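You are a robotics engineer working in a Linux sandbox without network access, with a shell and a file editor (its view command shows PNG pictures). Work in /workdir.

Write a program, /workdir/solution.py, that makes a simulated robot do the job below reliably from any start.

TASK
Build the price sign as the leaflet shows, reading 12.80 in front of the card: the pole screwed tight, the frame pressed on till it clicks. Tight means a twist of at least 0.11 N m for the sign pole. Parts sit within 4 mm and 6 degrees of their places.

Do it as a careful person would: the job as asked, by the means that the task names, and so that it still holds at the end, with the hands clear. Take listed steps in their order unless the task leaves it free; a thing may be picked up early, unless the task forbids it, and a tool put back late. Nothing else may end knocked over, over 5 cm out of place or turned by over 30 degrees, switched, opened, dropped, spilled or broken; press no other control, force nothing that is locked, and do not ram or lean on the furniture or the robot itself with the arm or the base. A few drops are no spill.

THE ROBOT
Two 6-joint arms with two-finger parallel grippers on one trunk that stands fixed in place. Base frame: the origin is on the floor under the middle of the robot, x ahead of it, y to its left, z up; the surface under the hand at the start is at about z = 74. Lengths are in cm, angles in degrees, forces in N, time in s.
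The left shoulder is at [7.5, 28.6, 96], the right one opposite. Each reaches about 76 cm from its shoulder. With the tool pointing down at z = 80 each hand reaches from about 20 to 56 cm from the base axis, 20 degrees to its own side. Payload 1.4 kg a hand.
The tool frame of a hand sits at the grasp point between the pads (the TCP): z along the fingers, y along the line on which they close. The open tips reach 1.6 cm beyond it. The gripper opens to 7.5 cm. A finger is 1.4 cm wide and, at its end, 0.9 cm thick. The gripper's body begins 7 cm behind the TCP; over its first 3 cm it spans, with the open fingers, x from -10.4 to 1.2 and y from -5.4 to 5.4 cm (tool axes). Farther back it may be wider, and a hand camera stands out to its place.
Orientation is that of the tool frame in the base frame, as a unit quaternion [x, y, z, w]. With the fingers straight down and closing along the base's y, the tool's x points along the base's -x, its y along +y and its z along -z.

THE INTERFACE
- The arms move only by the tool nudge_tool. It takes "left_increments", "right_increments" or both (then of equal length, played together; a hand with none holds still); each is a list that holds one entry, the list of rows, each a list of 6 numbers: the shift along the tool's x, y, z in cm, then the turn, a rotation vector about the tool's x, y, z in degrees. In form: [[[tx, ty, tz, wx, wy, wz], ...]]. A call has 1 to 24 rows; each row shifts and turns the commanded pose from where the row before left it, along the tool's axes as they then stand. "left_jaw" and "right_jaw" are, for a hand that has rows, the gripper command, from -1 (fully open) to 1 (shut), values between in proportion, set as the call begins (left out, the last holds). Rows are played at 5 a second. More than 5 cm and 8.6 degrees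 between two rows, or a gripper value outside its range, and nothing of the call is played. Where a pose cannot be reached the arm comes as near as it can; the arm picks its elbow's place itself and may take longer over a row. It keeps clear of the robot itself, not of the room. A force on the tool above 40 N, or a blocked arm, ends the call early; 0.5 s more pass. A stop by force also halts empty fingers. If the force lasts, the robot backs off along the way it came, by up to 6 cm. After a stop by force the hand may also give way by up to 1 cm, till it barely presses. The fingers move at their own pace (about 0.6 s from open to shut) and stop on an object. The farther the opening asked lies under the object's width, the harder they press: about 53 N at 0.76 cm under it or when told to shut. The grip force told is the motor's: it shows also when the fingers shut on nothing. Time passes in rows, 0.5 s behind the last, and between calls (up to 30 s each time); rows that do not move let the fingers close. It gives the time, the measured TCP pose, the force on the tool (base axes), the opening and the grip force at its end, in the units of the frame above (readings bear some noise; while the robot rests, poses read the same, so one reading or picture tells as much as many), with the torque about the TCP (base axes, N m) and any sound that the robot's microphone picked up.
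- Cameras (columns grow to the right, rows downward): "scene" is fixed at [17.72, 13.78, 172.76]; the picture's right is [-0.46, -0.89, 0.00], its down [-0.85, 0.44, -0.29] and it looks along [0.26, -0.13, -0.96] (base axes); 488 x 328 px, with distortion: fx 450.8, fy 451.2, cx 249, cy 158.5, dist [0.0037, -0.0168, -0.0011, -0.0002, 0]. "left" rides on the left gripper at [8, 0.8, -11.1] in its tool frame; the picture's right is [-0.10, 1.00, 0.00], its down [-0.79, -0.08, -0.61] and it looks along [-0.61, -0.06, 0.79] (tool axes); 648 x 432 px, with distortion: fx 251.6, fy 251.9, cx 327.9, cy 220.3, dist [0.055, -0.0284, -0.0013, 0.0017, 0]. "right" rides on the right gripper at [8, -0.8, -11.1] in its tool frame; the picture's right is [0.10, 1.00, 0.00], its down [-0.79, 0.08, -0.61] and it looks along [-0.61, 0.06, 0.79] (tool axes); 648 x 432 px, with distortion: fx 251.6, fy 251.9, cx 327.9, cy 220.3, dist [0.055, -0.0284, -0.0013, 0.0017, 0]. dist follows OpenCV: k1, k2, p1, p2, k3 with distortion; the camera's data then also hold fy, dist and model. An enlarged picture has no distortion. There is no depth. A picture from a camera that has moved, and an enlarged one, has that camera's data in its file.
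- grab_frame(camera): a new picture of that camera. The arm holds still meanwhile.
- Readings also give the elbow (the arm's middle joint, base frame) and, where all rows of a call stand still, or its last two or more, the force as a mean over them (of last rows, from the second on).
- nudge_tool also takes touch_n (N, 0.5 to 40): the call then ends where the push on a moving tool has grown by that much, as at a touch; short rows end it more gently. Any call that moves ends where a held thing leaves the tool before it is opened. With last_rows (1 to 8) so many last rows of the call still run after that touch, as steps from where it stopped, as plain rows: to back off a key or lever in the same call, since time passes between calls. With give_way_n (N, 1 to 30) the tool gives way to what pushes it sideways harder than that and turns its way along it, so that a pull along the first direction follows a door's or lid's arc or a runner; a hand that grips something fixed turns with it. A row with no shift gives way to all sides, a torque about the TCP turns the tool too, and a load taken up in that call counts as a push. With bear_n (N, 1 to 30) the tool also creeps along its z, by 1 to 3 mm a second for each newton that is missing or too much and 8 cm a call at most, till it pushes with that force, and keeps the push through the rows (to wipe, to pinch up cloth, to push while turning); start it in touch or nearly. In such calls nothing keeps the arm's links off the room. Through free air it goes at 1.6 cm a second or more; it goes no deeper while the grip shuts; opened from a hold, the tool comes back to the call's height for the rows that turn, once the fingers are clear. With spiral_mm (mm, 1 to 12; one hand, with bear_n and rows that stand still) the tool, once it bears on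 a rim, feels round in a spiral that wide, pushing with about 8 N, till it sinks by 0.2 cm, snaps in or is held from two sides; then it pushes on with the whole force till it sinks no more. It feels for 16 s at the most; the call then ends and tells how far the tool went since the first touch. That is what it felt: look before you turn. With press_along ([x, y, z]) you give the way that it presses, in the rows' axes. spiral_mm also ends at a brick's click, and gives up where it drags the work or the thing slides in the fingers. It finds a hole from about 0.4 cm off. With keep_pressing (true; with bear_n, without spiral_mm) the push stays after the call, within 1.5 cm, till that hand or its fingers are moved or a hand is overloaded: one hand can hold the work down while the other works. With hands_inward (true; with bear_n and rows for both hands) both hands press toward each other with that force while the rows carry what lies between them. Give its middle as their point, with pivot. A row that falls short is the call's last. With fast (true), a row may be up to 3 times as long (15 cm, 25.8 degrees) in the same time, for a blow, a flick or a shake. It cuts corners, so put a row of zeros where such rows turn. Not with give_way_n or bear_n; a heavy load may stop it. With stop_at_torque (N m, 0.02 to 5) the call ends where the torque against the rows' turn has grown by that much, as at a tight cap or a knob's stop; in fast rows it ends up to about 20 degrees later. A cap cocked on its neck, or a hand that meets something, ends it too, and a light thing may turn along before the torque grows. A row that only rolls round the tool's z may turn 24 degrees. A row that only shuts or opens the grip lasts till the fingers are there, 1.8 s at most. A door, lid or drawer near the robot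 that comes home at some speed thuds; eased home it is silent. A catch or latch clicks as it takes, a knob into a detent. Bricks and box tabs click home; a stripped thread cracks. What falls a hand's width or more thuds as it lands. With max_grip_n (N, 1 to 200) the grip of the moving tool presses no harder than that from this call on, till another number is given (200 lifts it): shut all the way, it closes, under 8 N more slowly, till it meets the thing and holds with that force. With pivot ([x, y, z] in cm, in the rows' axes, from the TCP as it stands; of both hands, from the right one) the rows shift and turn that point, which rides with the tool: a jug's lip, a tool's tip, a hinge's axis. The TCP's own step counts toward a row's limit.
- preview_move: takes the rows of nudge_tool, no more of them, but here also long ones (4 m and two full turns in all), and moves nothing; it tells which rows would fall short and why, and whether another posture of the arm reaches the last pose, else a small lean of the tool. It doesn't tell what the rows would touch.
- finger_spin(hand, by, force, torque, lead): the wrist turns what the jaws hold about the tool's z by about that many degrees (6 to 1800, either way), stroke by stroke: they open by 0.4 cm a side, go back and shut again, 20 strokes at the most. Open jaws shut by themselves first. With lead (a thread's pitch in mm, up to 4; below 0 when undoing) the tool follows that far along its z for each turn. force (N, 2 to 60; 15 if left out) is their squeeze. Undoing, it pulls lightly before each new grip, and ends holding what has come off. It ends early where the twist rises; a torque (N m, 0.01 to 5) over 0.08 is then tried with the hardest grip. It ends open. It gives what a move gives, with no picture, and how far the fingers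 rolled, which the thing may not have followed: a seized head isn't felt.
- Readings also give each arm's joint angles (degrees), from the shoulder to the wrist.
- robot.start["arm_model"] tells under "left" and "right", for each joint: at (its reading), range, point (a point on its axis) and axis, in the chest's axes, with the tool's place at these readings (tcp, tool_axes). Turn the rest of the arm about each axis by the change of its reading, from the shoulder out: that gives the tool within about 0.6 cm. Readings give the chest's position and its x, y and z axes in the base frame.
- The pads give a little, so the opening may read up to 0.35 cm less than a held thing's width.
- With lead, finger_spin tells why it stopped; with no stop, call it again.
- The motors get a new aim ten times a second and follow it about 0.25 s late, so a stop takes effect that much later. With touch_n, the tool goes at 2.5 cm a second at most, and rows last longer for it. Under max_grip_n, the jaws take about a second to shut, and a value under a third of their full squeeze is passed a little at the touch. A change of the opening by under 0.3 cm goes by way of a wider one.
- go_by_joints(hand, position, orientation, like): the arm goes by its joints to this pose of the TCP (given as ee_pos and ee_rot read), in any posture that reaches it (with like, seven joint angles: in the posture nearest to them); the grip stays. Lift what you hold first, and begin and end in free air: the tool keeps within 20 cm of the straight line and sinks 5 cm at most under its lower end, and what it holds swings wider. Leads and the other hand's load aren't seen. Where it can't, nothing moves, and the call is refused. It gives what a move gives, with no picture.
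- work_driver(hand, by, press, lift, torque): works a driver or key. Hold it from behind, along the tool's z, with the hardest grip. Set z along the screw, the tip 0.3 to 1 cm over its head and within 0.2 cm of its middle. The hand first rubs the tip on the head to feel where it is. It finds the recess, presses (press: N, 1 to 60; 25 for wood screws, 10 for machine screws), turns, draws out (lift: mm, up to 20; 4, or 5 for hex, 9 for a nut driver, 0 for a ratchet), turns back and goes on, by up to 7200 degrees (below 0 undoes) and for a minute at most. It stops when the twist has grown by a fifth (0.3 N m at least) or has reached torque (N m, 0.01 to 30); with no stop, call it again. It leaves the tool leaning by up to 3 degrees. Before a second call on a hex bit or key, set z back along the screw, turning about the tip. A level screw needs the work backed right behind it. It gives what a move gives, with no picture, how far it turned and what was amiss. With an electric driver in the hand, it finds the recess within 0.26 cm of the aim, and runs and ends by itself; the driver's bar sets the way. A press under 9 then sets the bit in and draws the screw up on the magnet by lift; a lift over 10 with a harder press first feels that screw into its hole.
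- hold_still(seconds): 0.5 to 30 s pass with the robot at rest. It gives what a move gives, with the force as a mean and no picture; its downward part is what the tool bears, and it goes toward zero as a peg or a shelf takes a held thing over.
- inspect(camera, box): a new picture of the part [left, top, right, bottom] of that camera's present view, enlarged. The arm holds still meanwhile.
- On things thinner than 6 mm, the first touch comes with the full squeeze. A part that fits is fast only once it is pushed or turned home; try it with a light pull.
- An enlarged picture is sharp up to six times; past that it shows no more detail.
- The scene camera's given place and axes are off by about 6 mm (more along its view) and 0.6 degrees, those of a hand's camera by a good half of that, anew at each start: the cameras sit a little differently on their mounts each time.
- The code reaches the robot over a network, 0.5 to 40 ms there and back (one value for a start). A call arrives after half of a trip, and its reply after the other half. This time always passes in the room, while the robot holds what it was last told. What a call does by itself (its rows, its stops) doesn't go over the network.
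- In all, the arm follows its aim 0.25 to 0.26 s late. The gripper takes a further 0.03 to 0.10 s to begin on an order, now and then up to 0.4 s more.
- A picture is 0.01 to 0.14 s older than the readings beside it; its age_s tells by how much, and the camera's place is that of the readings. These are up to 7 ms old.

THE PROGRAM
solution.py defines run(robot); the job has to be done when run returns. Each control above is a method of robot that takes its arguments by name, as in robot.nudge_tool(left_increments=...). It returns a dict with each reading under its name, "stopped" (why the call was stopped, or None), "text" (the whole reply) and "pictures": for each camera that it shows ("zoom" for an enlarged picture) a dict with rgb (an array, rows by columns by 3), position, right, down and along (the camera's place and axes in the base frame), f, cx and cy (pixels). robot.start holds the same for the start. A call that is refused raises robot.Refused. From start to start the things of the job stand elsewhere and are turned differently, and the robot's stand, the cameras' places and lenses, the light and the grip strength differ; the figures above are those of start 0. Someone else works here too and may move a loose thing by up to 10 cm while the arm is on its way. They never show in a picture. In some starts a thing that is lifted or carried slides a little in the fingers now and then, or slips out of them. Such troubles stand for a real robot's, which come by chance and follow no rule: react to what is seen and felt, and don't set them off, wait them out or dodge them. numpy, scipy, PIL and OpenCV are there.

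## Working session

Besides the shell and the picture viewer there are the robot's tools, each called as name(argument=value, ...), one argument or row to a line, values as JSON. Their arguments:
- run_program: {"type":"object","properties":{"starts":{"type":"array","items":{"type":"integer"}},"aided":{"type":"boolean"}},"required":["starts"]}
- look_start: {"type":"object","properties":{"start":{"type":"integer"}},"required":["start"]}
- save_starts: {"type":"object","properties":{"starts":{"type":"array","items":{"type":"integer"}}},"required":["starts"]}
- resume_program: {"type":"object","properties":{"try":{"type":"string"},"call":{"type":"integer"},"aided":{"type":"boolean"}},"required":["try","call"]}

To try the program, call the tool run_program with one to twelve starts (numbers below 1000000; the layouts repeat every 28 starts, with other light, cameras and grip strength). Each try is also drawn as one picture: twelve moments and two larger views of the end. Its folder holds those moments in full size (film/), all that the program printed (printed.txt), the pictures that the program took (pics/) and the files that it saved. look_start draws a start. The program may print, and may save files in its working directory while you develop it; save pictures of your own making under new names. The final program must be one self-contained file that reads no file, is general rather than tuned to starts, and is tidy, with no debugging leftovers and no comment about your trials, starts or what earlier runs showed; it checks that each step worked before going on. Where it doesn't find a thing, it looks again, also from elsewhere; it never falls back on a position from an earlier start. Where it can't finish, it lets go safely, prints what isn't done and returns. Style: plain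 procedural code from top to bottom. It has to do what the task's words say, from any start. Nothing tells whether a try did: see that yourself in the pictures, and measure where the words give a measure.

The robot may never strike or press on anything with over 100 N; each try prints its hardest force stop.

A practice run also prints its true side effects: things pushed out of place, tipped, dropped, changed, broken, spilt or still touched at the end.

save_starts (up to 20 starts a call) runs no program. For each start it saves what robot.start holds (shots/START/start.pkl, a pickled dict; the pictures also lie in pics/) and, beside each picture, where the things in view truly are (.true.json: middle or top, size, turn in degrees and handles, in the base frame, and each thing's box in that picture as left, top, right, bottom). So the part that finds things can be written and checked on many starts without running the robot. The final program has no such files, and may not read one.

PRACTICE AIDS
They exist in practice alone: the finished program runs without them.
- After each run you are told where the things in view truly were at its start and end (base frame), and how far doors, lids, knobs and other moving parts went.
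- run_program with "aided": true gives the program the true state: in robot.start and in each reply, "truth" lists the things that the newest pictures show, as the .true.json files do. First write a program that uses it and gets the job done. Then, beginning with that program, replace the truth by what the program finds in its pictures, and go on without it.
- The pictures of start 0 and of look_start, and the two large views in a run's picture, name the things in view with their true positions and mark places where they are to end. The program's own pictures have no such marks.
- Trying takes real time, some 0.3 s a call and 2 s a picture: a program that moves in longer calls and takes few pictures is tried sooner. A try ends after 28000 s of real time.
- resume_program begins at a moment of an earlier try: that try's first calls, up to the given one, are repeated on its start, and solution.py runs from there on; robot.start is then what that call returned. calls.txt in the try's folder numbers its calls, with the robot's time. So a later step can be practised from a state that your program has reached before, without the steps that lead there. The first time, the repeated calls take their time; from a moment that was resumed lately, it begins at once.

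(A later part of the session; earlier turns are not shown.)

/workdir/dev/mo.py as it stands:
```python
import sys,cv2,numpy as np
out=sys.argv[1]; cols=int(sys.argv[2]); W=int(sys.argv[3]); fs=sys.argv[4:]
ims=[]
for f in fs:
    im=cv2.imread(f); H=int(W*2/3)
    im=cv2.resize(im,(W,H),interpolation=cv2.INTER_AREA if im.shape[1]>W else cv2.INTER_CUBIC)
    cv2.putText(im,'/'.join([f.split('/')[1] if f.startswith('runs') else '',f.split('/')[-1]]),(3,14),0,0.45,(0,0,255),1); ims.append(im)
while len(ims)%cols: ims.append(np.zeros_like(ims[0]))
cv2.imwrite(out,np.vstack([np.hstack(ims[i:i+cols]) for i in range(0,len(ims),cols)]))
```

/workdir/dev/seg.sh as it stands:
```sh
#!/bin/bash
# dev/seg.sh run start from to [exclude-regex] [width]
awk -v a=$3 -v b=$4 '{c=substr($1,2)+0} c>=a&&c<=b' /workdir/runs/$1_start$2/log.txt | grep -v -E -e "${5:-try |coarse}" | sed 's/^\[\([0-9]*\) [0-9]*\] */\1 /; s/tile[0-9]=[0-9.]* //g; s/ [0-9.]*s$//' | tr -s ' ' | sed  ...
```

run_program(
  starts=[35,46,33,37,39,40,42,43,44,45],
)

```text
start 35: the program ran to its end; ended at 563 s after 464 calls; force stops 0; side effects: none; picture: runs/027_start35/film.png
truly, at the start (base frame, cm): number one tile middle [47.3, -31.1, 77.6], turned -109.0 degrees; number two tile middle [39.6, -31.2, 77.6], turned -109.0 degrees; number eight tile middle [44.6, -16.5, 77.6], turned -109.0 degrees; number zero tile middle [50.6, -21.2, 77.6], turned -109.0 degrees; rice wine card middle [60.4, -15.7, 80.5], turned -85.0 degrees; sign pole middle [38.7, 18.4, 80.4], turned -92.0 degrees; number frame middle [51.2, 17.9, 78.2], turned -10.0 degrees; display hook middle [39.4, -55.5, 78.7], turned -90.0 degrees; display hook middle [39.4, -60.9, 78.7], turned -90.0 degrees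; display hook middle [39.4, -50.1, 78.7], turned -90.0 degrees; hook holder middle [41.4, -55.5, 76.8], turned -90.0 degrees; chalk box middle [37.6, -73.5, 79.3], turned -95.0 degrees; peg board middle [43.7, 18.3, 75.2], turned -92.0 degrees; sign foot middle [48.1, 0.5, 75.6], turned -90.0 degrees; paper clip box middle [38.6, -82.5, 78.4], turned -87.0 degrees; number three tile middle [43.0, -21.4, 77.6], turned -109.0 degrees
truly, at the end (base frame, cm): number one tile middle [38.2, 10.6, 91.1], turned -89.0 degrees; number two tile middle [38.3, 6.7, 91.1], turned -89.0 degrees; number eight tile middle [38.4, 1.5, 91.1], turned -89.0 degrees; number zero tile middle [38.4, -2.4, 91.1], turned -89.0 degrees; rice wine card middle [40.3, 4.1, 94.0], turned -89.0 degrees; sign pole middle [39.1, 4.1, 81.3], turned -14.0 degrees; number frame middle [39.1, 4.1, 88.1], turned -89.0 degrees; number five tile middle [41.3, -26.3, 77.6], turned -109.0 degrees; number three tile middle [42.9, -21.4, 77.6], turned -109.0 degrees; number nine tile middle [48.9, -26.2, 77.6], turned -109.0 degrees; tile holder middle [45.5, -25.0, 75.0], turned -109.0 degrees; display hook middle [39.4, -50.1, 78.7], turned -90.0 degrees; peg board middle [43.7, 18.3, 75.2], turned -92.0 degrees; folded t-shirt middle [34.0, 62.0, 77.1], turned -89.0 degrees; folded t-shirt middle [35.0, 62.4, 75.0], turned -91.0 degrees; display hook middle [39.4, -55.5, 78.7], turned -90.0 degrees
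Not done: final check

start 46: the program ran to its end; ended at 743 s after 560 calls; force stops 0; side effects: none; picture: runs/027_start46/film.png
truly, at the start (base frame, cm): number one tile middle [48.4, -10.0, 77.6], turned -91.0 degrees; number two tile middle [41.1, -12.4, 77.6], turned -91.0 degrees; number eight tile middle [41.5, 3.2, 77.6], turned -91.0 degrees; number zero tile middle [48.6, 0.4, 77.6], turned -91.0 degrees; rice wine card middle [61.1, -11.7, 80.5], turned -108.0 degrees; sign pole middle [51.2, 36.8, 80.4], turned -119.0 degrees; number frame middle [59.5, 32.1, 78.2], turned -119.0 degrees; display hook middle [44.4, -45.9, 78.7], turned -90.0 degrees; display hook middle [44.4, -40.5, 78.7], turned -90.0 degrees; display hook middle [44.4, -35.1, 78.7], turned -90.0 degrees; chalk box middle [42.6, -58.5, 79.3], turned -95.0 degrees; hook holder middle [46.4, -40.5, 76.8], turned -90.0 degrees; paper clip box middle [43.6, -67.5, 78.4], turned -87.0 degrees; folded t-shirt middle [39.0, 77.0, 77.1], turned -89.0 degrees; folded t-shirt middle [40.0, 77.4, 75.0], turned -91.0 degrees; crayon box middle [44.1, -76.5, 79.7], turned -84.0 degrees
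truly, at the end (base frame, cm): number one tile middle [35.5, 26.4, 91.1], turned -90.0 degrees; number two tile middle [35.5, 22.5, 91.1], turned -90.0 degrees; number eight tile middle [35.5, 17.3, 91.1], turned -90.0 degrees; number zero tile middle [35.5, 13.4, 91.1], turned -90.0 degrees; rice wine card middle [37.3, 20.0, 94.0], turned -90.0 degrees; sign pole middle [36.2, 19.9, 81.3], turned -140.0 degrees; number frame middle [36.2, 19.9, 88.1], turned -90.0 degrees; number five tile middle [41.3, -7.3, 77.6], turned -91.0 degrees; number three tile middle [41.4, -2.1, 77.6], turned -91.0 degrees; number nine tile middle [48.5, -4.8, 77.6], turned -91.0 degrees; tile holder middle [44.9, -4.7, 75.0], turned -91.0 degrees; folded t-shirt middle [39.0, 77.0, 77.1], turned -89.0 degrees; display hook middle [44.4, -35.1, 78.7], turned -90.0 degrees; peg board middle [49.4, 36.4, 75.2], turned -118.0 degrees; folded t-shirt middle [40.0, 77.4, 75.0], turned -91.0 degrees; display hook middle [44.4, -40.5, 78.7], turned -90.0 degrees
The sign is built.

start 33: the program ran to its end; ended at 540 s after 440 calls; force stops 0; side effects: none; picture: runs/027_start33/film.png
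truly, at the start (base frame, cm): number one tile middle [32.6, -18.6, 77.6], turned -94.0 degrees; number two tile middle [25.3, -20.7, 77.6], turned -94.0 degrees; number eight tile middle [26.4, -5.2, 77.6], turned -94.0 degrees; number zero tile middle [33.4, -8.2, 77.6], turned -94.0 degrees; rice wine card middle [42.5, -12.9, 80.5], turned -103.0 degrees; sign pole middle [24.4, 28.2, 80.4], turned -124.0 degrees; number frame middle [32.2, 22.7, 78.2], turned -125.0 degrees; display hook middle [24.4, -45.1, 78.7], turned -90.0 degrees; sign foot middle [33.1, 5.5, 75.6], turned -90.0 degrees; number five tile middle [25.6, -15.5, 77.6], turned -94.0 degrees; number nine tile middle [33.0, -13.4, 77.6], turned -94.0 degrees; number three tile middle [26.0, -10.3, 77.6], turned -94.0 degrees; display hook middle [24.4, -50.5, 78.7], turned -90.0 degrees; tile holder middle [29.4, -13.2, 75.0], turned -94.0 degrees; peg board middle [28.5, 25.3, 75.2], turned -125.0 degrees; card holder middle [42.6, -12.9, 75.2], turned -103.0 degrees
truly, at the end (base frame, cm): number one tile middle [32.3, 12.0, 91.1], turned -90.0 degrees; number two tile middle [32.4, 8.1, 91.1], turned -90.0 degrees; number eight tile middle [32.4, 3.0, 91.1], turned -90.0 degrees; number zero tile middle [32.4, -1.0, 91.1], turned -90.0 degrees; rice wine card middle [34.0, 5.5, 94.0], turned -89.0 degrees; sign pole middle [33.1, 5.5, 81.3], turned -125.0 degrees; number frame middle [33.1, 5.5, 88.1], turned -90.0 degrees; number five tile middle [25.6, -15.5, 77.6], turned -94.0 degrees; number nine tile middle [33.0, -13.4, 77.6], turned -94.0 degrees; display hook middle [24.4, -45.1, 78.7], turned -90.0 degrees; peg board middle [28.5, 25.3, 75.2], turned -125.0 degrees; number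 three tile middle [26.0, -10.3, 77.6], turned -94.0 degrees; tile holder middle [29.4, -13.2, 75.0], turned -94.0 degrees; card holder middle [42.5, -13.0, 75.2], turned -103.0 degrees; display hook middle [24.4, -50.5, 78.7], turned -90.0 degrees; hook holder middle [26.4, -50.5, 76.8], turned -90.0 degrees
The sign is built.

start 37: the program ran to its end; ended at 604 s after 499 calls; force stops 0; side effects: none; picture: runs/027_start37/film.png
truly, at the start (base frame, cm): number one tile middle [38.5, -17.9, 77.6], turned -96.0 degrees; number two tile middle [31.1, -19.6, 77.6], turned -96.0 degrees; number eight tile middle [32.8, -4.1, 77.6], turned -96.0 degrees; number zero tile middle [39.7, -7.5, 77.6], turned -96.0 degrees; rice wine card middle [47.1, -8.2, 80.5], turned -93.0 degrees; sign pole middle [36.4, 31.8, 80.4], turned -104.0 degrees; number frame middle [45.6, 29.5, 78.2], turned -104.0 degrees; display hook middle [29.4, -50.9, 78.7], turned -90.0 degrees; display hook middle [29.4, -45.5, 78.7], turned -90.0 degrees; display hook middle [29.4, -40.1, 78.7], turned -90.0 degrees; hook holder middle [31.4, -45.5, 76.8], turned -90.0 degrees; sign foot middle [38.1, 10.5, 75.6], turned -90.0 degrees; chalk box middle [27.6, -63.5, 79.3], turned -95.0 degrees; peg board middle [41.2, 30.6, 75.2], turned -104.0 degrees; counter rack middle [46.9, -65.5, 83.5], turned -90.0 degrees; paper clip box middle [28.6, -72.5, 78.4], turned -87.0 degrees
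truly, at the end (base frame, cm): number one tile middle [37.1, 18.9, 91.1], turned -90.0 degrees; number two tile middle [37.1, 15.0, 91.1], turned -90.0 degrees; number eight tile middle [37.1, 9.7, 91.1], turned -90.0 degrees; number zero tile middle [37.2, 5.9, 91.1], turned -91.0 degrees; rice wine card middle [38.8, 12.4, 94.0], turned -90.0 degrees; sign pole middle [37.8, 12.4, 81.3], turned -38.0 degrees; number frame middle [37.8, 12.4, 88.1], turned -90.0 degrees; number five tile middle [31.6, -14.5, 77.6], turned -96.0 degrees; number nine tile middle [39.1, -12.7, 77.6], turned -96.0 degrees; number three tile middle [32.2, -9.3, 77.6], turned -96.0 degrees; tile holder middle [35.5, -12.3, 75.0], turned -96.0 degrees; display hook middle [29.4, -40.1, 78.7], turned -90.0 degrees; peg board middle [41.2, 30.6, 75.2], turned -104.0 degrees; card holder middle [47.1, -8.2, 75.2], turned -93.0 degrees; display hook middle [29.4, -45.5, 78.7], turned -90.0 degrees; hook holder middle [31.4, -45.5, 76.8], turned -90.0 degrees
The sign is built.

start 39: the program ran to its end; ended at 690 s after 597 calls; force stops 0; side effects: none; picture: runs/027_start39/film.png
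truly, at the start (base frame, cm): number one tile middle [38.4, -12.0, 77.6], turned -66.0 degrees; number two tile middle [33.0, -17.4, 77.6], turned -66.0 degrees; number eight tile middle [26.5, -3.1, 77.6], turned -66.0 degrees; number zero tile middle [34.2, -2.6, 77.6], turned -66.0 degrees; rice wine card middle [47.7, -16.4, 80.5], turned -86.0 degrees; sign pole middle [37.6, 26.9, 80.4], turned -85.0 degrees; number frame middle [50.3, 28.6, 78.2], turned -96.0 degrees; number three tile middle [28.7, -7.9, 77.6], turned -66.0 degrees; number five tile middle [30.8, -12.6, 77.6], turned -66.0 degrees; number nine tile middle [36.3, -7.3, 77.6], turned -66.0 degrees; tile holder middle [33.0, -8.8, 75.0], turned -66.0 degrees; folded t-shirt middle [24.0, 72.0, 77.1], turned -89.0 degrees; folded t-shirt middle [25.0, 72.4, 75.0], turned -91.0 degrees; peg board middle [42.6, 27.4, 75.2], turned -85.0 degrees; card holder middle [47.8, -16.4, 75.2], turned -86.0 degrees; sign foot middle [38.1, 10.5, 75.6], turned -90.0 degrees
truly, at the end (base frame, cm): number one tile middle [37.4, 18.0, 91.1], turned -89.0 degrees; number two tile middle [37.5, 14.1, 91.1], turned -90.0 degrees; number eight tile middle [37.5, 8.9, 91.1], turned -89.0 degrees; number zero tile middle [37.5, 5.0, 91.1], turned -89.0 degrees; rice wine card middle [39.0, 11.5, 94.0], turned -90.0 degrees; sign pole middle [38.2, 11.5, 81.3], turned -16.0 degrees; number frame middle [38.2, 11.5, 88.1], turned -90.0 degrees; number five tile middle [30.9, -12.6, 77.6], turned -65.0 degrees; number three tile middle [28.7, -7.9, 77.6], turned -65.0 degrees; number nine tile middle [36.4, -7.2, 77.6], turned -65.0 degrees; tile holder middle [33.1, -8.7, 75.0], turned -65.0 degrees; display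 hook middle [29.4, -40.1, 78.7], turned -90.0 degrees; card holder middle [47.9, -16.4, 75.2], turned -86.0 degrees; display hook middle [29.4, -45.5, 78.7], turned -90.0 degrees; peg board middle [42.6, 27.4, 75.2], turned -85.0 degrees; hook holder middle [31.4, -45.5, 76.8], turned -90.0 degrees
The sign is built.

start 40: the program ran to its end; ended at 605 s after 470 calls; force stops 0; side effects: none; picture: runs/027_start40/film.png
truly, at the start (base frame, cm): number one tile middle [33.1, -28.2, 77.6], turned -88.0 degrees; number two tile middle [25.9, -31.0, 77.6], turned -88.0 degrees; number eight tile middle [25.5, -15.5, 77.6], turned -88.0 degrees; number zero tile middle [32.8, -17.9, 77.6], turned -88.0 degrees; rice wine card middle [47.2, -21.4, 80.5], turned -106.0 degrees; sign pole middle [40.3, 24.0, 80.4], turned -123.0 degrees; number frame middle [53.3, 14.5, 77.0], turned 80.0 degrees; number nine tile middle [32.9, -23.1, 77.6], turned -88.0 degrees; number five tile middle [25.8, -25.8, 77.6], turned -88.0 degrees; number three tile middle [25.6, -20.6, 77.6], turned -88.0 degrees; tile holder middle [29.3, -23.1, 75.0], turned -88.0 degrees; folded t-shirt middle [24.0, 62.0, 77.1], turned -89.0 degrees; card holder middle [47.3, -21.5, 75.2], turned -106.0 degrees; folded t-shirt middle [25.0, 62.4, 75.0], turned -91.0 degrees; display hook middle [29.4, -50.1, 78.7], turned -90.0 degrees; peg board middle [44.5, 21.3, 75.2], turned -123.0 degrees
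truly, at the end (base frame, cm): number one tile middle [33.4, 10.6, 91.1], turned -90.0 degrees; number two tile middle [33.4, 6.7, 91.1], turned -91.0 degrees; number eight tile middle [33.4, 1.4, 91.1], turned -90.0 degrees; number zero tile middle [33.4, -2.5, 91.1], turned -90.0 degrees; rice wine card middle [35.1, 4.1, 94.0], turned -90.0 degrees; sign pole middle [34.1, 4.1, 81.3], turned -59.0 degrees; number frame middle [34.1, 4.1, 88.1], turned -90.0 degrees; number nine tile middle [32.9, -23.0, 77.6], turned -88.0 degrees; number five tile middle [25.8, -25.9, 77.6], turned -88.0 degrees; number three tile middle [25.7, -20.7, 77.6], turned -88.0 degrees; tile holder middle [29.3, -23.2, 75.0], turned -88.0 degrees; card holder middle [47.3, -21.5, 75.2], turned -106.0 degrees; display hook middle [29.4, -50.1, 78.7], turned -90.0 degrees; peg board middle [44.5, 21.3, 75.2], turned -123.0 degrees; display hook middle [29.4, -55.5, 78.7], turned -90.0 degrees; folded t-shirt middle [24.0, 62.0, 77.1], turned -89.0 degrees
The sign is built.

start 42: the program ran to its end; ended at 881 s after 455 calls; force stops 0; side effects: none; picture: runs/027_start42/film.png
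truly, at the start (base frame, cm): number one tile middle [44.1, -19.0, 77.6], turned -100.0 degrees; number two tile middle [36.6, -20.3, 77.6], turned -100.0 degrees; number eight tile middle [39.3, -4.9, 77.6], turned -100.0 degrees; number zero tile middle [45.9, -8.7, 77.6], turned -100.0 degrees; rice wine card middle [52.9, -13.9, 80.5], turned -89.0 degrees; sign pole middle [35.7, 34.8, 80.4], turned -98.0 degrees; number frame middle [51.2, 31.0, 77.0], turned 57.0 degrees; display hook middle [34.4, -45.5, 78.7], turned -90.0 degrees; display hook middle [34.4, -50.9, 78.7], turned -90.0 degrees; display hook middle [34.4, -40.1, 78.7], turned -90.0 degrees; hook holder middle [36.4, -45.5, 76.8], turned -90.0 degrees; chalk box middle [32.6, -63.5, 79.3], turned -95.0 degrees; sign foot middle [43.1, 10.5, 75.6], turned -90.0 degrees; number three tile middle [38.4, -10.1, 77.6], turned -100.0 degrees; peg board middle [40.6, 34.1, 75.2], turned -98.0 degrees; paper clip box middle [33.6, -72.5, 78.4], turned -87.0 degrees
truly, at the end (base frame, cm): number one tile middle [44.1, -19.0, 77.6], turned -100.0 degrees; number two tile middle [36.6, -20.3, 77.6], turned -100.0 degrees; number eight tile middle [39.3, -4.9, 77.6], turned -100.0 degrees; number zero tile middle [45.9, -8.7, 77.6], turned -100.0 degrees; rice wine card middle [52.9, -13.9, 80.5], turned -89.0 degrees; sign pole middle [32.6, 18.8, 75.1], turned -40.0 degrees; number frame middle [52.5, 30.7, 77.0], turned 71.0 degrees; number five tile middle [37.5, -15.2, 77.6], turned -100.0 degrees; number three tile middle [38.4, -10.1, 77.6], turned -100.0 degrees; number nine tile middle [45.0, -13.9, 77.6], turned -100.0 degrees; tile holder middle [41.5, -13.2, 75.0], turned -100.0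 degrees; peg board middle [42.7, 30.5, 75.2], turned -83.0 degrees; card holder middle [52.9, -13.9, 75.2], turned -89.0 degrees; folded t-shirt middle [29.0, 72.0, 77.1], turned -89.0 degrees; folded t-shirt middle [30.0, 72.4, 75.0], turned -91.0 degrees; sign foot middle [43.1, 10.5, 75.6], turned -90.0 degrees
Not done: pole screwed tight, frame on the pin, frame pressed home, tile 1, tile 2, tile 8, tile 0, card, final check

start 43: the program ran to its end; ended at 626 s after 515 calls; force stops 0; side effects: none; picture: runs/027_start43/film.png
truly, at the start (base frame, cm): number one tile middle [52.1, -15.0, 77.6], turned -83.0 degrees; number two tile middle [45.3, -18.5, 77.6], turned -83.0 degrees; number eight tile middle [43.3, -3.0, 77.6], turned -83.0 degrees; number zero tile middle [50.8, -4.7, 77.6], turned -83.0 degrees; rice wine card middle [61.6, -10.0, 80.5], turned -108.0 degrees; sign pole middle [44.8, 28.7, 80.4], turned -92.0 degrees; number frame middle [54.3, 28.4, 78.2], turned -92.0 degrees; number five tile middle [44.6, -13.3, 77.6], turned -83.0 degrees; number three tile middle [44.0, -8.1, 77.6], turned -83.0 degrees; tile holder middle [47.9, -10.3, 75.0], turned -83.0 degrees; number nine tile middle [51.5, -9.8, 77.6], turned -83.0 degrees; display hook middle [44.4, -40.1, 78.7], turned -90.0 degrees; card holder middle [61.6, -10.1, 75.2], turned -108.0 degrees; folded t-shirt middle [39.0, 72.0, 77.1], turned -89.0 degrees; display hook middle [44.4, -45.5, 78.7], turned -90.0 degrees; hook holder middle [46.4, -45.5, 76.8], turned -90.0 degrees
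truly, at the end (base frame, cm): number one tile middle [40.8, 19.0, 91.1], turned -89.0 degrees; number two tile middle [40.8, 15.1, 91.1], turned -89.0 degrees; number eight tile middle [40.8, 9.8, 91.1], turned -90.0 degrees; number zero tile middle [40.8, 6.0, 91.1], turned -90.0 degrees; rice wine card middle [42.4, 12.5, 94.0], turned -89.0 degrees; sign pole middle [41.5, 12.5, 81.3], turned -15.0 degrees; number frame middle [41.5, 12.5, 88.1], turned -90.0 degrees; number five tile middle [44.6, -13.3, 77.6], turned -83.0 degrees; number three tile middle [43.9, -8.1, 77.6], turned -83.0 degrees; tile holder middle [47.8, -10.3, 75.0], turned -83.0 degrees; number nine tile middle [51.4, -9.8, 77.6], turned -83.0 degrees; display hook middle [44.4, -40.1, 78.7], turned -90.0 degrees; peg board middle [49.8, 28.6, 75.2], turned -92.0 degrees; folded t-shirt middle [39.0, 72.0, 77.1], turned -89.0 degrees; display hook middle [44.4, -45.5, 78.7], turned -90.0 degrees; folded t-shirt middle [40.0, 72.4, 75.0], turned -91.0 degrees
The sign is built.

start 44: the program ran to its end; ended at 568 s after 453 calls; force stops 0; side effects: none; picture: runs/027_start44/film.png
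truly, at the start (base frame, cm): number one tile middle [37.7, -12.5, 77.6], turned -113.0 degrees; number two tile middle [30.1, -12.1, 77.6], turned -113.0 degrees; number eight tile middle [36.1, 2.2, 77.6], turned -113.0 degrees; number zero tile middle [41.7, -3.0, 77.6], turned -113.0 degrees; rice wine card middle [55.0, -1.2, 80.5], turned -90.0 degrees; sign pole middle [39.9, 35.8, 80.4], turned -71.0 degrees; number frame middle [48.9, 38.9, 78.2], turned -71.0 degrees; sign foot middle [43.1, 15.5, 75.6], turned -90.0 degrees; display hook middle [34.4, -40.5, 78.7], turned -90.0 degrees; display hook middle [34.4, -45.9, 78.7], turned -90.0 degrees; display hook middle [34.4, -35.1, 78.7], turned -90.0 degrees; hook holder middle [36.4, -40.5, 76.8], turned -90.0 degrees; chalk box middle [32.6, -58.5, 79.3], turned -95.0 degrees; peg board middle [44.6, 37.4, 75.2], turned -71.0 degrees; number three tile middle [34.1, -2.5, 77.6], turned -113.0 degrees; number five tile middle [32.1, -7.3, 77.6], turned -113.0 degrees
truly, at the end (base frame, cm): number one tile middle [31.0, 23.7, 91.1], turned -89.0 degrees; number two tile middle [31.0, 19.9, 91.1], turned -90.0 degrees; number eight tile middle [31.1, 14.7, 91.1], turned -89.0 degrees; number zero tile middle [31.2, 10.8, 91.1], turned -89.0 degrees; rice wine card middle [33.1, 17.2, 94.0], turned -89.0 degrees; sign pole middle [31.8, 17.3, 81.3], turned -13.0 degrees; number frame middle [31.8, 17.3, 88.1], turned -89.0 degrees; number five tile middle [32.1, -7.4, 77.6], turned -113.0 degrees; number nine tile middle [39.7, -7.8, 77.6], turned -113.0 degrees; number three tile middle [34.1, -2.6, 77.6], turned -113.0 degrees; tile holder middle [36.4, -6.4, 75.0], turned -113.0 degrees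; display hook middle [34.4, -35.1, 78.7], turned -90.0 degrees; peg board middle [44.6, 37.5, 75.2], turned -71.0 degrees; display hook middle [34.4, -40.5, 78.7], turned -90.0 degrees; folded t-shirt middle [29.0, 77.0, 77.1], turned -89.0 degrees; hook holder middle [36.4, -40.5, 76.8], turned -90.0 degrees
Not done: final check

start 45: the program ran to its end; ended at 528 s after 434 calls; force stops 0; side effects: none; picture: runs/027_start45/film.png
truly, at the start (base frame, cm): number one tile middle [32.1, -28.6, 77.6], turned -100.0 degrees; number two tile middle [24.6, -29.9, 77.6], turned -100.0 degrees; number eight tile middle [27.4, -14.5, 77.6], turned -100.0 degrees; number zero tile middle [34.0, -18.4, 77.6], turned -100.0 degrees; rice wine card middle [43.3, -26.2, 80.5], turned -82.0 degrees; sign pole middle [23.7, 19.9, 80.4], turned -76.0 degrees; number frame middle [34.5, 23.7, 78.2], turned 151.0 degrees; number nine tile middle [33.1, -23.5, 77.6], turned -100.0 degrees; number five tile middle [25.5, -24.8, 77.6], turned -100.0 degrees; number three tile middle [26.4, -19.6, 77.6], turned -100.0 degrees; tile holder middle [29.5, -22.8, 75.0], turned -100.0 degrees; card holder middle [43.4, -26.2, 75.2], turned -82.0 degrees; sign foot middle [33.1, 0.5, 75.6], turned -90.0 degrees; display hook middle [24.4, -50.1, 78.7], turned -90.0 degrees; peg board middle [28.6, 21.1, 75.2], turned -76.0 degrees; display hook middle [24.4, -55.5, 78.7], turned -90.0 degrees
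truly, at the end (base frame, cm): number one tile middle [32.2, 7.0, 91.1], turned -89.0 degrees; number two tile middle [32.3, 3.1, 91.1], turned -88.0 degrees; number eight tile middle [32.4, -2.1, 91.1], turned -89.0 degrees; number zero tile middle [32.5, -6.1, 91.1], turned -89.0 degrees; rice wine card middle [33.9, 0.6, 94.0], turned -89.0 degrees; sign pole middle [33.1, 0.5, 81.3], turned -87.0 degrees; number frame middle [33.1, 0.5, 88.1], turned -89.0 degrees; number nine tile middle [33.0, -23.5, 77.6], turned -100.0 degrees; number five tile middle [25.5, -24.7, 77.6], turned -100.0 degrees; number three tile middle [26.4, -19.6, 77.6], turned -100.0 degrees; tile holder middle [29.5, -22.8, 75.0], turned -100.0 degrees; peg board middle [28.6, 21.1, 75.2], turned -76.0 degrees; display hook middle [24.4, -50.1, 78.7], turned -90.0 degrees; card holder middle [43.4, -26.2, 75.2], turned -82.0 degrees; display hook middle [24.4, -55.5, 78.7], turned -90.0 degrees; hook holder middle [26.4, -55.5, 76.8], turned -90.0 degrees
The sign is built.
```

```bash
cd /workdir; python3 dev/ev.py 027 | cut -c1-520; grep -h CHECK runs/027_start35/log.txt runs/027_start44/log.txt | awk 'NR<=5||NR>=21&&NR<=25' | cut -c1-80
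```

```text
33 | tw 0.41; @343 refit tile 0.77 0.1 -0.1 -0.1 -4.1 -0.2 -1.3; @348 slid [0.19 -0.05 -0. -0.5 4.43 1.13]; @359 s3:FAIL; @365 refit tile 0.75 -0.1 0.7 0.1 4.8 0.6 0.9; @375 slid [-0.15 0.06 0.01 1.01 -5.61 -1.17]; @384 refit tile 0.63 0.0 0.4 0.1 0.8 -0.1 -0.0
35 | spot -10 4; @76 refit pole 0.79 -0.3 -0.6 0.4 -0.1 -0.0 -0.0; tw 0.47; @349 FIND AGAIN tile 4 rack; @353 s3:FAIL; @423 refit easel 0.7 0.9 0.2 0.0 0.0 0.0 -5.4; @425 refit easel 0.87 -0.0 -0.0 -0.0 0.0 -0.0 -5.9; @452 checksign:FAIL; @456 checksign:FAIL; @460 checksign:FAIL; @464 checksign:FAIL
37 | spot 0 2; @85 refit pole 0.67 -0.1 -0.1 0.4 0.8 -0.3 -0.0; @91 refit pole 0.8 0.1 0.2 -0.5 1.6 -0.7 -0.0; tw 0.32; @288 s1:FAIL; @367 s1 x3
39 | spot 0 2; @81 refit pole 0.77 -0.3 -0.7 0.1 0.8 -0.1 0.0; @128 pole x3; tw 0.30; @268 slid [0.12 -0.01 0.47 0.27 2.28 0.16]; @305 refit tile 0.81 0.1 -0.4 -0.1 -3.5 -0.2 -0.8; @310 slid [0.01 -0.05 0.1 -0.69 4.54 0.85]; @324 refit tile 0.86 -0.0 -0.4 0.2 -1.5 0.0 -0.7; @340 s1:FAIL x2; @358 slid [0.36 0.07 0.23 -0.06 -1.73 -0.97]; @389 refit tile 0.67 -0.0 0.1 -0.4 0.1 -0.1 0.2; @406 slid [-0.09 0.01 0.3 0.28 3.87 -0.02]; @424 s2:FAIL; @443 slid [0.54 -0.02 0.24 -0.41 3.36 0.15]; @457 s2:FAIL; @471 refit tile 
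40 | spot -4 4; tw 0.31; @154 refit frame 0.84 0.7 -0.4 -0.0 -0.0 0.0 0.2; @160 refit frame 0.8 -0.4 0.3 0.0 0.1 0.1 -0.2; @162 FIND AGAIN frame frame; @180 frame:FAIL; @465 s4 x2
42 | @49 MOVED board [2.22 -4.05 -0. 0.01 -0.01 -165.31]; @62 refit pole 0.71 0.0 0.0 -0.2 8.4 -4.4 0.3; @63 refit pole 0.72 0.7 1.5 -2.0 1.3 -0.5 -0.2; @68 slid [-0.1 0.32 2.21 -10.74 -3.64 0.25]; @71 refit pole 0.78 0.4 0.8 -0.4 4.2 -2.1 -0.0; @158 screwpole:FAIL; @256 screwpole:FAIL; @364 screwpole:FAIL; @454 screwpole:FAIL
43 | spot -12 2; @91 refit pole 0.71 -0.1 -0.1 0.4 0.4 -0.2 0.0; tw 0.39; @285 slid [-0.36 -0.06 0.03 -0.71 3.64 0.58]; @311 refit tile 0.85 -0.1 0.4 0.2 3.1 0.4 0.5; @319 refit tile 0.87 0.1 -0.5 -0.2 -0.3 -0.0 -1.2; @335 s1 x3; @378 refit tile 0.87 -0.1 -0.5 -0.1 -3.6 0.6 0.2; @386 s2:FAIL; @392 refit tile 0.66 0.0 0.6 0.1 2.3 0.2 -1.0; @403 slid [0.14 -0.01 -0.09 0.24 -4.58 0.33]; @449 slid [-0.16 0. 0.44 0.33 1.41 0.1]
44 | spot -12 2; @87 refit pole 0.69 -0.2 -0.7 0.4 -0.5 0.3 0.0; @88 refit pole 0.66 0.3 0.7 -0.2 1.1 -0.6 -0.1; tw 0.49; @325 refit tile 0.72 -0.1 0.5 0.1 1.9 1.0 1.1; @378 refit tile 0.87 0.1 -0.4 -0.1 -3.8 0.1 -1.1; @395 refit easel 0.75 -0.5 -0.0 -0.0 -0.0 0.0 0.5; @395 refit foot 0.79 -0.7 -0.2 -0.0 0.0 0.0 -0.0; @441 checksign:FAIL; @445 checksign:FAIL; @449 checksign:FAIL; @453 checksign:FAIL
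45 | tw 0.37
46 | spot -16 4; @46 FIND AGAIN foot foot; @50 MOVED foot [-1.9 0.37 -0.06 0.07 -0. -0.]; @50 placefoot:FAIL; spot -16 4; @99 refit pole 0.82 -0.3 -0.7 0.4 -1.7 0.7 0.0; tw 0.37; @175 refit frame 0.78 -1.0 0.7 0.0 -0.0 -0.0 -1.6; @175 refit board 0.79 -0.9 0.7 0.0 0.0 0.0 -1.0; @177 FIND AGAIN frame frame; @183 refit rack 0.96 -0.6 0.2 -0.0 -0.0 0.0 4.3; @183 refit frame 0.73 -1.2 -0.5 -0.1 -0.4 0.5 -0.7; @186 MOVED board [-5.35 1.24 0.03 0.05 -0.04 -177.68]; @186 frame:FAIL; @305 s0:FAIL; @398 refit tile 0.7 -0.0 
[452 556] CHECK tile 6 [ 0.01 -0.02  0.02] 0.9072163915393583
[452 556] CHECK tile 3 [0.1  0.03 0.01] 0.9312389808137206
[452 556] CHECK tile 0 [-0.03 -0.    0.01] 0.9115497747851637
[452 556] CHECK tile 4 [0.03 0.02 0.01] 0.8648324008481347
[452 556] CHECK card [ 0.24 -0.2  -0.56] 0.7535961152729904
[441 560] CHECK tile 6 [ 0.07 -0.02  0.01] 0.9128540479223469
[441 560] CHECK tile 3 [-0.    0.03  0.01] 0.8267189243082117
[441 560] CHECK tile 0 [-0.03  0.04  0.02] 0.8710144091161439
[441 560] CHECK tile 4 [0.04 0.   0.02] 0.8979358832095135
[441 560] CHECK card [0.38 0.24 0.04] 0.6134046547409577
```

```bash
cd /workdir; dev/seg.sh 027 42 38 112 'coarse' 125 | cut -c1-125 | head -70
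```

```text
38 obs 19 l f1038 board=.73 pole=.62
38 in place pole ['0.65 .74', '0.62 .70']
39 down pole 2.5 [-. .06 .22 -.37 -.51 .23]
40 down pole 0 [.1 .05 .18 -.38 -.39 .11]
42 obs 20 l f252 foot=.84 frame=.92 board=.81 pole=.65
44 gap pole 2.11
46 obs 21 l f252 foot=.87 frame=.87 board=.79 pole=.31
46 REFIT pole .31 .32 [. . . . -. -.]
48 obs 22 l f252 foot=.83 frame=.28 board=.14 pole=.41 easel=.86
48 REFIT board .14 .16 [. . . . . .]
48 try board .80 20 show .69 [42.29 29.78 74.] -84 [-. . 1.]
48 try board .80 20 show .69 [42.29 29.78 74.] 96 [-. . 1.]
48 REFIT frame .28 .31 [. . . . . .]
48 REFIT pole .41 .49 [-.15 -.22 .78 2.93 -.7 -.04]
49 obs 23 r f252 foot=.80 frame=.27 board=.33 pole=.38 rack=.80 easel=.80 card=.76
49 REFIT frame .27 .32 [. . . . . .]
49 REFIT board .33 .35 [. . . . . .]
49 try board .88 34 show 1.00 [42.51 29.74 74.] -84 [-. . 1.]
49 try board .88 34 show 1.00 [42.51 29.74 74.] 96 [-. . 1.]
49 MOVED board [2.22 -4.05 -. .01 -.01 -165.31]
49 obs 23 r f252 foot=.80 frame=.26 board=.88 pole=.37 rack=.80 easel=.80 card=.79
49 REFIT pole .37 .47 [-.16 -.16 -.72 2.49 -.32 -.02]
53 obs 24 r f893 foot=.73 frame=.25 board=.83 pole=.35 rack=.70
53 REFIT frame .25 .17 [. . . . . .]
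53 REFIT pole .35 .41 [-.38 -.48 .1 3.76 -.26 .02]
54 obs 25 l f252 foot=.82 frame=.27 board=.80 pole=.24 easel=.86
54 REFIT pole .24 .35 [. . . -. . -.]
54 REFIT frame .27 .36 [. . . . . .]
54 in place foot ['0.83 .83', '0.80 .80', '0.73 .73', '0.82 .82']
62 obs 26 r f1391 foot=.68 frame=.09 board=.67 pole=.53
62 REFIT frame .09 .11 [. . . . . .]
62 REFIT pole .53 .71 [.02 .04 -.18 8.38 -4.37 .28]
63 obs 27 l f1179 foot=.20 pole=.24
63 REFIT foot .20 .81 [-.16 .29 -. .02 .01 -.]
63 REFIT pole .22 .72 [.67 1.46 -1.96 1.33 -.52 -.25]
68 above pole [-.38 -.71 -.21] slid [-.1 .32 2.21 -10.74 -3.64 .25]
69 touch [-.52 .06 -.71]
70 obs 28 r f1410 foot=.67 frame=.08 board=.74 pole=.54
70 REFIT frame .08 .08 [. . . . . .]
70 REFIT pole .54 .61 [-.24 -.32 .52 .09 .74 -.14]
71 obs 29 l f1260 foot=.79 pole=.36
71 REFIT pole .36 .78 [.4 .8 -.44 4.15 -2.1 -.04]
71 seen [-1.5 .21 -1.14]
71 STEP start_pole True
79 obs 30 l f252 foot=.82 frame=.25 board=.67 pole=.09 easel=.89
79 REFIT frame .25 .34 [. . . . . .]
90 obs 31 l f252 foot=.83 frame=.18 board=.69 pole=.11 easel=.92
90 REFIT frame .18 .27 [. . . . . .]
100 obs 32 l f252 foot=.83 frame=.18 board=.69 pole=.07 easel=.92
100 REFIT frame .18 .28 [. . . . . .]
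```

View /workdir/runs/027_start42/film.png

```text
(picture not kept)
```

```bash
cd /workdir; python3 dev/mo.py /tmp/a.png 3 430 runs/027_start42/o0{20,21,23,24,26,27}.jpg; sed -n 44,49p runs/027_start42/calls.txt | cut -c1-200
```

```text
44 58.6 s nudge_tool
45 60.9 s nudge_tool
46 60.9 s grab_frame
47 65.3 s nudge_tool
48 65.4 s grab_frame
49 66.9 s grab_frame
```

View /tmp/a.png

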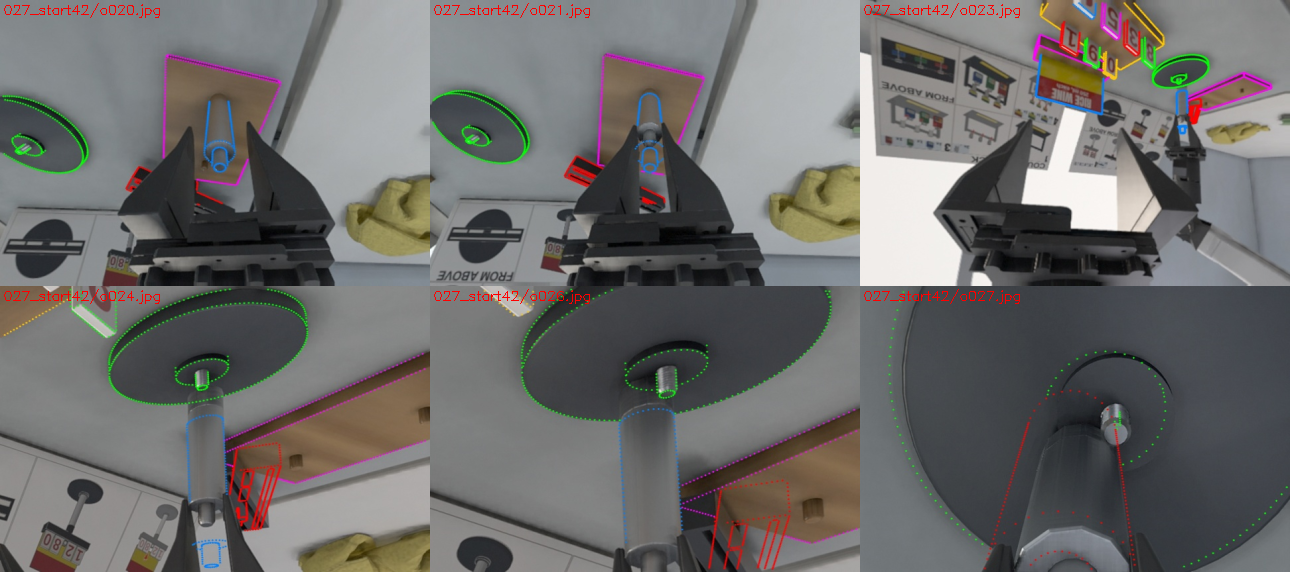

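```bash
cd /workdir; cat > dev/rf.sh <<'E'
#!/bin/bash
# prints obs file for the call: dev/rf.sh run start call
awk -v a=$3 '{c=substr($1,2)+0} c==a && $3=="obs" {printf "runs/'$1'_start'$2'/o%03d.jpg\n",$4}' /workdir/runs/$1_start$2/log.txt | sort -u
E
chmod +x dev/rf.sh; python3 dev/mo.py /tmp/a.png 3 430 $(dev/rf.sh 027 33 343) $(dev/rf.sh 027 43 311) $(dev/rf.sh 027 44 378) $(dev/rf.sh 027 39 305) $(dev/rf.sh 027 35 76) $(dev/rf.sh 027 43 91);  for x in "33 343" "43 311" "44 378" "39 305" "35 76" "43 91"; do set -- $x; dev/seg.sh 027 $1 $2 $2 'obs' 100; done
```

```text
343 REFIT tile 4 .52 .77 [.08 -.14 -.07 -4.11 -.18 -1.31]
311 REFIT frame .48 .74 [. -. -.15 -.01 -.01 -.2]
311 REFIT tile 3 .53 .85 [-.06 .39 .22 3.13 .44 .52]
311 seen [-.71 -.2 .58]
378 REFIT tile 4 .62 .87 [.05 -.39 -.05 -3.8 .08 -1.09]
378 seen [.16 -.03 -.58]
305 REFIT tile 3 .40 .81 [.06 -.4 -.09 -3.45 -.16 -.85]
76 REFIT pole .68 .79 [-.29 -.61 .38 -.15 -.01 -.04]
91 REFIT pole .57 .71 [-.08 -.12 .43 .42 -.24 .02]
```

View /tmp/a.png

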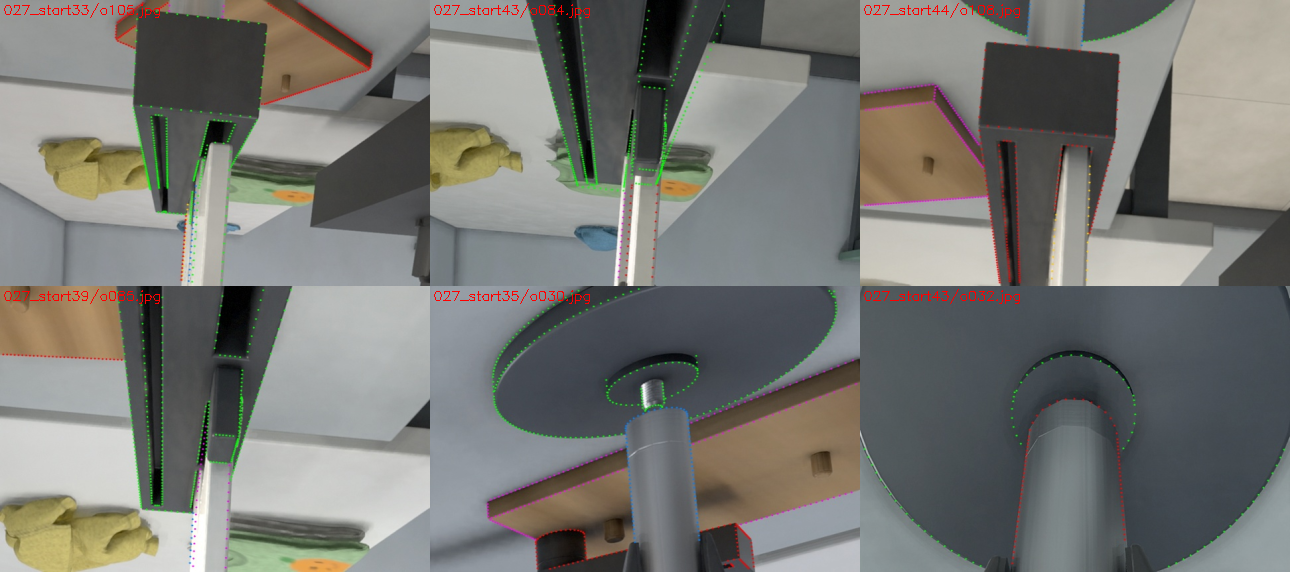

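```bash
cd /workdir; dev/seg.sh 027 35 340 350 'coarse|try' 120; echo; dev/seg.sh 027 40 146 163 'coarse|try' 120; echo; dev/seg.sh 027 46 33 50 'coarse' 120
```

```text
340 obs 95 r f252 foot=.98 frame=.78 board=.86
340 in frame tile 0 [2.61 -.71 3.01] [-.36 .5 1.]
340 STEP fit_sheet 2 True
340 pick tile 4 [. . 5.2] [-.5 . -.87]
343 obs 96 r f252 foot=.82 frame=.94 board=.87 pole=.76 rack=.75 easel=.86 card=.80
347 obs 97 r f759 rack=.73 easel=.93
347 in place tile 4 ['0.80 .76', '0.77 .76']
348 down tile 4 2.5 [.26 .12 1.17 .23 -1.04 .11]
349 FIND AGAIN tile 4 rack

146 twist .31
150 obs 40 l f252 foot=.86 frame=.89 board=.79 pole=.69 rack=.85
150 STEP screw_pole True
150 pick frame [. . 3.9] [. . -1.]
154 obs 41 l f252 frame=.22 board=.68
154 REFIT frame .22 .84 [.67 -.37 -. -.01 . .17]
160 obs 42 l f390 frame=.37 board=.66
160 REFIT frame .37 .80 [-.4 .27 . .07 .08 -.21]
160 in place frame ['0.84 .84', '0.80 .80']
161 down frame 2.5 [.92 -.15 1.27 -.67 -2.54 .22]
162 FIND AGAIN frame frame

33 obs 16 r f252 foot=.88 frame=.75 board=.91 pole=.70 rack=.84 easel=.89 card=.85
34 obs 17 r f711 foot=.91 rack=.83 easel=.96
34 digits [6 3 0 4] [.95 .94 .91 .94]
34 STEP survey True
34 spot 5.3 [-16. 4. .]
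34 pick foot [-.07 -.24 3.82] [.06 .2 -.98]
37 obs 18 l f252 foot=.83 frame=.86 board=.93 rack=.92 easel=.89 card=.89
43 obs 19 l f597 foot=.84 rack=.79
43 in place foot ['0.83 .83', '0.84 .84']
44 down foot 2.5 [.2 -.18 .9 -.02 -1.16 -.05]
45 down foot 0 [.23 -.21 .99 -.03 -1.16 .06]
46 FIND AGAIN foot foot
48 obs 20 l f252 frame=.39 board=.18 pole=.09 rack=.24 easel=.34 card=.23
48 REFIT board .18 .22 [. . . . . .]
48 REFIT rack .24 .31 [.4 .26 . . -. 4.53]
48 try rack .66 25 show 1.00 [46.3 -4.34 74.] -91 [-. -. 1.]
48 REFIT easel .34 .33 [. . . . . .]
48 try easel .49 2 show .93 [64.09 -16.21 74.] -97 [-. -. 1.]
48 try easel .38 -3 show 1.00 [64.63 -21.08 74.] -81 [. . 1.]
48 REFIT frame .39 .38 [. . . . . .]
48 try foot .61 17 show 1.00 [54.65 16.48 74.05] -90 [. . 1.]
48 try foot .59 15 show 1.00 [54.83 16.46 74.01] -90 [-. -. 1.]
50 obs 21 l f252 foot=.11 frame=.77 board=.90 pole=.77 rack=.76 easel=.88 card=.86
50 REFIT foot .11 .13 [. . . . . .]
50 try foot .83 51 show 1.00 [52.8 16.86 74.] -90 [. . 1.]
50 MOVED foot [-1.9 .37 -.06 .07 -. -.]
50 obs 21 l f252 foot=.84 frame=.77 board=.90 pole=.77 rack=.76 easel=.87 card=.87
50 STEP place_foot False
50 spot 5.3 [-16. 4. .]
50 pick foot [-.07 -.24 3.82] [.06 .2 -.98]
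```

```bash
cd /workdir; python3 dev/mo.py /tmp/a.png 3 430 runs/027_start46/o0{20,21}.jpg runs/027_start40/o0{41,42}.jpg runs/027_start46/o019.jpg runs/027_start40/o040.jpg; ls runs/027_start46/pics | head -5; sed -n 44,50p runs/027_start46/calls.txt; cat $(ls runs/027_start46/pics/*.json | sed -n 24p) | head -c 700
```

```text
000_left.json
000_left.png
000_right.json
000_right.png
000_scene.json
44 91.7 s nudge_tool
45 92.8 s nudge_tool
46 94.6 s nudge_tool
47 96.2 s nudge_tool
48 96.2 s grab_frame
49 102.6 s nudge_tool
50 102.7 s grab_frame
{"position": [35.89, 21.93, 101.85], "right": [0.38, 0.9231, 0.0587], "down": [0.5386, -0.2724, 0.7973], "along": [0.752, -0.2714, -0.6007], "f": 251.6, "cx": 327.9, "cy": 220.3, "fy": 251.9, "dist": [0.055, -0.0284, -0.0013, 0.0017, 0], "model": "radial", "age_s": 0.024}
```

View /tmp/a.png

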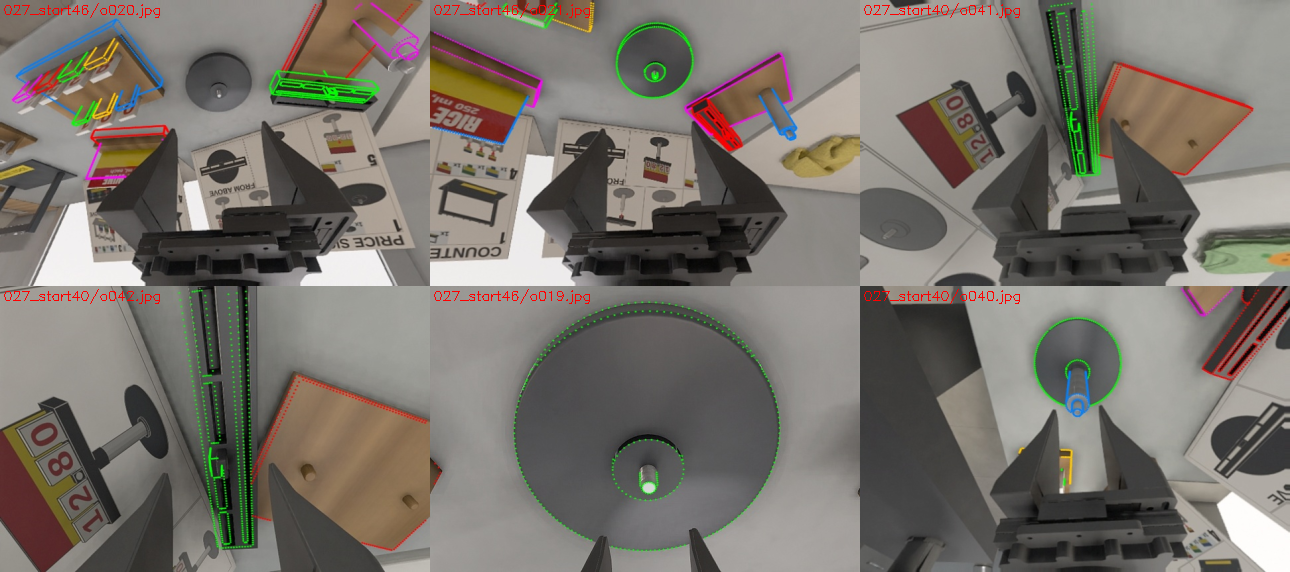

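```bash
cd /workdir; ls runs/027_start46/pics | sed -n 7,12p; cat > dev/t37.py <<'E'
import json,glob,re,numpy as np,sys
rows=[]
for d in sorted(glob.glob('/workdir/runs/02[67]_start*')):
    js=[f for f in sorted(glob.glob(d+'/pics/*.json')) if 'true' not in f and '/000_' not in f]
    seen=set(); obs=[]
    for l in open(d+'/log.txt'):
        m=re.match(r'\[(\d+) \d+\] obs (\d+) (\w) f(\d+) (.*)',l)
        if m and m.group(2) not in seen:
            seen.add(m.group(2)); v=[float(x) for n,x in re.findall(r'(\S+)=([\d.]+)',m.group(5))]
            obs.append((int(m.group(1)),int(m.group(2)),np.median(v) if v else np.nan,len(v),int(m.group(4))))
    calls={int(l.split()[0]):(float(l.split()[1]),l.split()[3]) for l in open(d+'/calls.txt') if l[0].isdigit()}
    pic=[c for c in calls if calls[c][1] in('grab_frame','inspect')]
    age={c:json.load(open(f)).get('age_s') for c,f in zip(pic,js)} if len(pic)==len(js) else {}
    if not age: print(d,len(pic),len(js))
    for c,o,m,n,f in obs:
        if c in age and n>1 and calls[c-1][1]=='nudge_tool': rows.append((m,age[c],calls[c-1][0]-calls[c-2][0],d[-11:],c,o,f))
rows.sort()
for r in rows[:22]: print('%.2f age %.3f dur %.1f'%r[:3],*r[3:])
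A=np.array([r[:3] for r in rows]); print(len(A),np.percentile(A[:,1],[5,25,50,75,95]))
E
python3 dev/t37.py
```

```text
001_zoom.json
001_zoom.png
002_zoom.json
002_zoom.png
006_left.json
006_left.pngTraceback (most recent call last):
  File "/workdir/dev/t37.py", line 16, in <module>
    if c in age and n>1 and calls[c-1][1]=='nudge_tool': rows.append((m,age[c],calls[c-1][0]-calls[c-2][0],d[-11:],c,o,f))
                            ~~~~~^^^^^
KeyError: 0
```

```bash
cd /workdir; sed -i 's/if c in age and n>1/if c>2 and c in age and n>1/' dev/t37.py; python3 dev/t37.py
```

```text
0.07 age 0.028 dur 3.5 027_start46 169 44 252
0.09 age 0.097 dur 4.0 027_start40 164 43 252
0.12 age 0.042 dur 5.1 026_start46 169 41 252
0.14 age 0.033 dur 1.0 026_start46 157 38 252
0.16 age 0.049 dur 4.5 027_start46 179 46 252
0.17 age 0.031 dur 1.0 026_start31 186 44 252
0.20 age 0.047 dur 4.8 026_start46 167 40 252
0.21 age 0.103 dur 0.7 027_start44 395 112 503
0.22 age 0.097 dur 1.4 026_start30 241 66 746
0.23 age 0.052 dur 4.3 027_start46 183 48 252
0.29 age 0.034 dur 2.5 027_start46 175 45 300
0.32 age 0.046 dur 2.6 026_start46 163 39 298
0.33 age 0.122 dur 1.1 027_start37 243 69 733
0.34 age 0.024 dur 1.6 027_start46 48 20 252
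0.37 age 0.043 dur 4.4 026_start46 172 42 252
0.38 age 0.045 dur 0.7 027_start43 341 92 714
0.38 age 0.126 dur 1.0 027_start45 48 23 1044
0.41 age 0.024 dur 4.4 027_start42 48 22 252
0.45 age 0.044 dur 4.1 027_start46 186 49 252
0.45 age 0.077 dur 1.0 027_start40 154 41 252
0.47 age 0.087 dur 3.7 027_start40 171 46 252
0.49 age 0.102 dur 0.8 027_start44 215 56 674
1557 [0.02  0.03  0.041 0.074 0.122]
```

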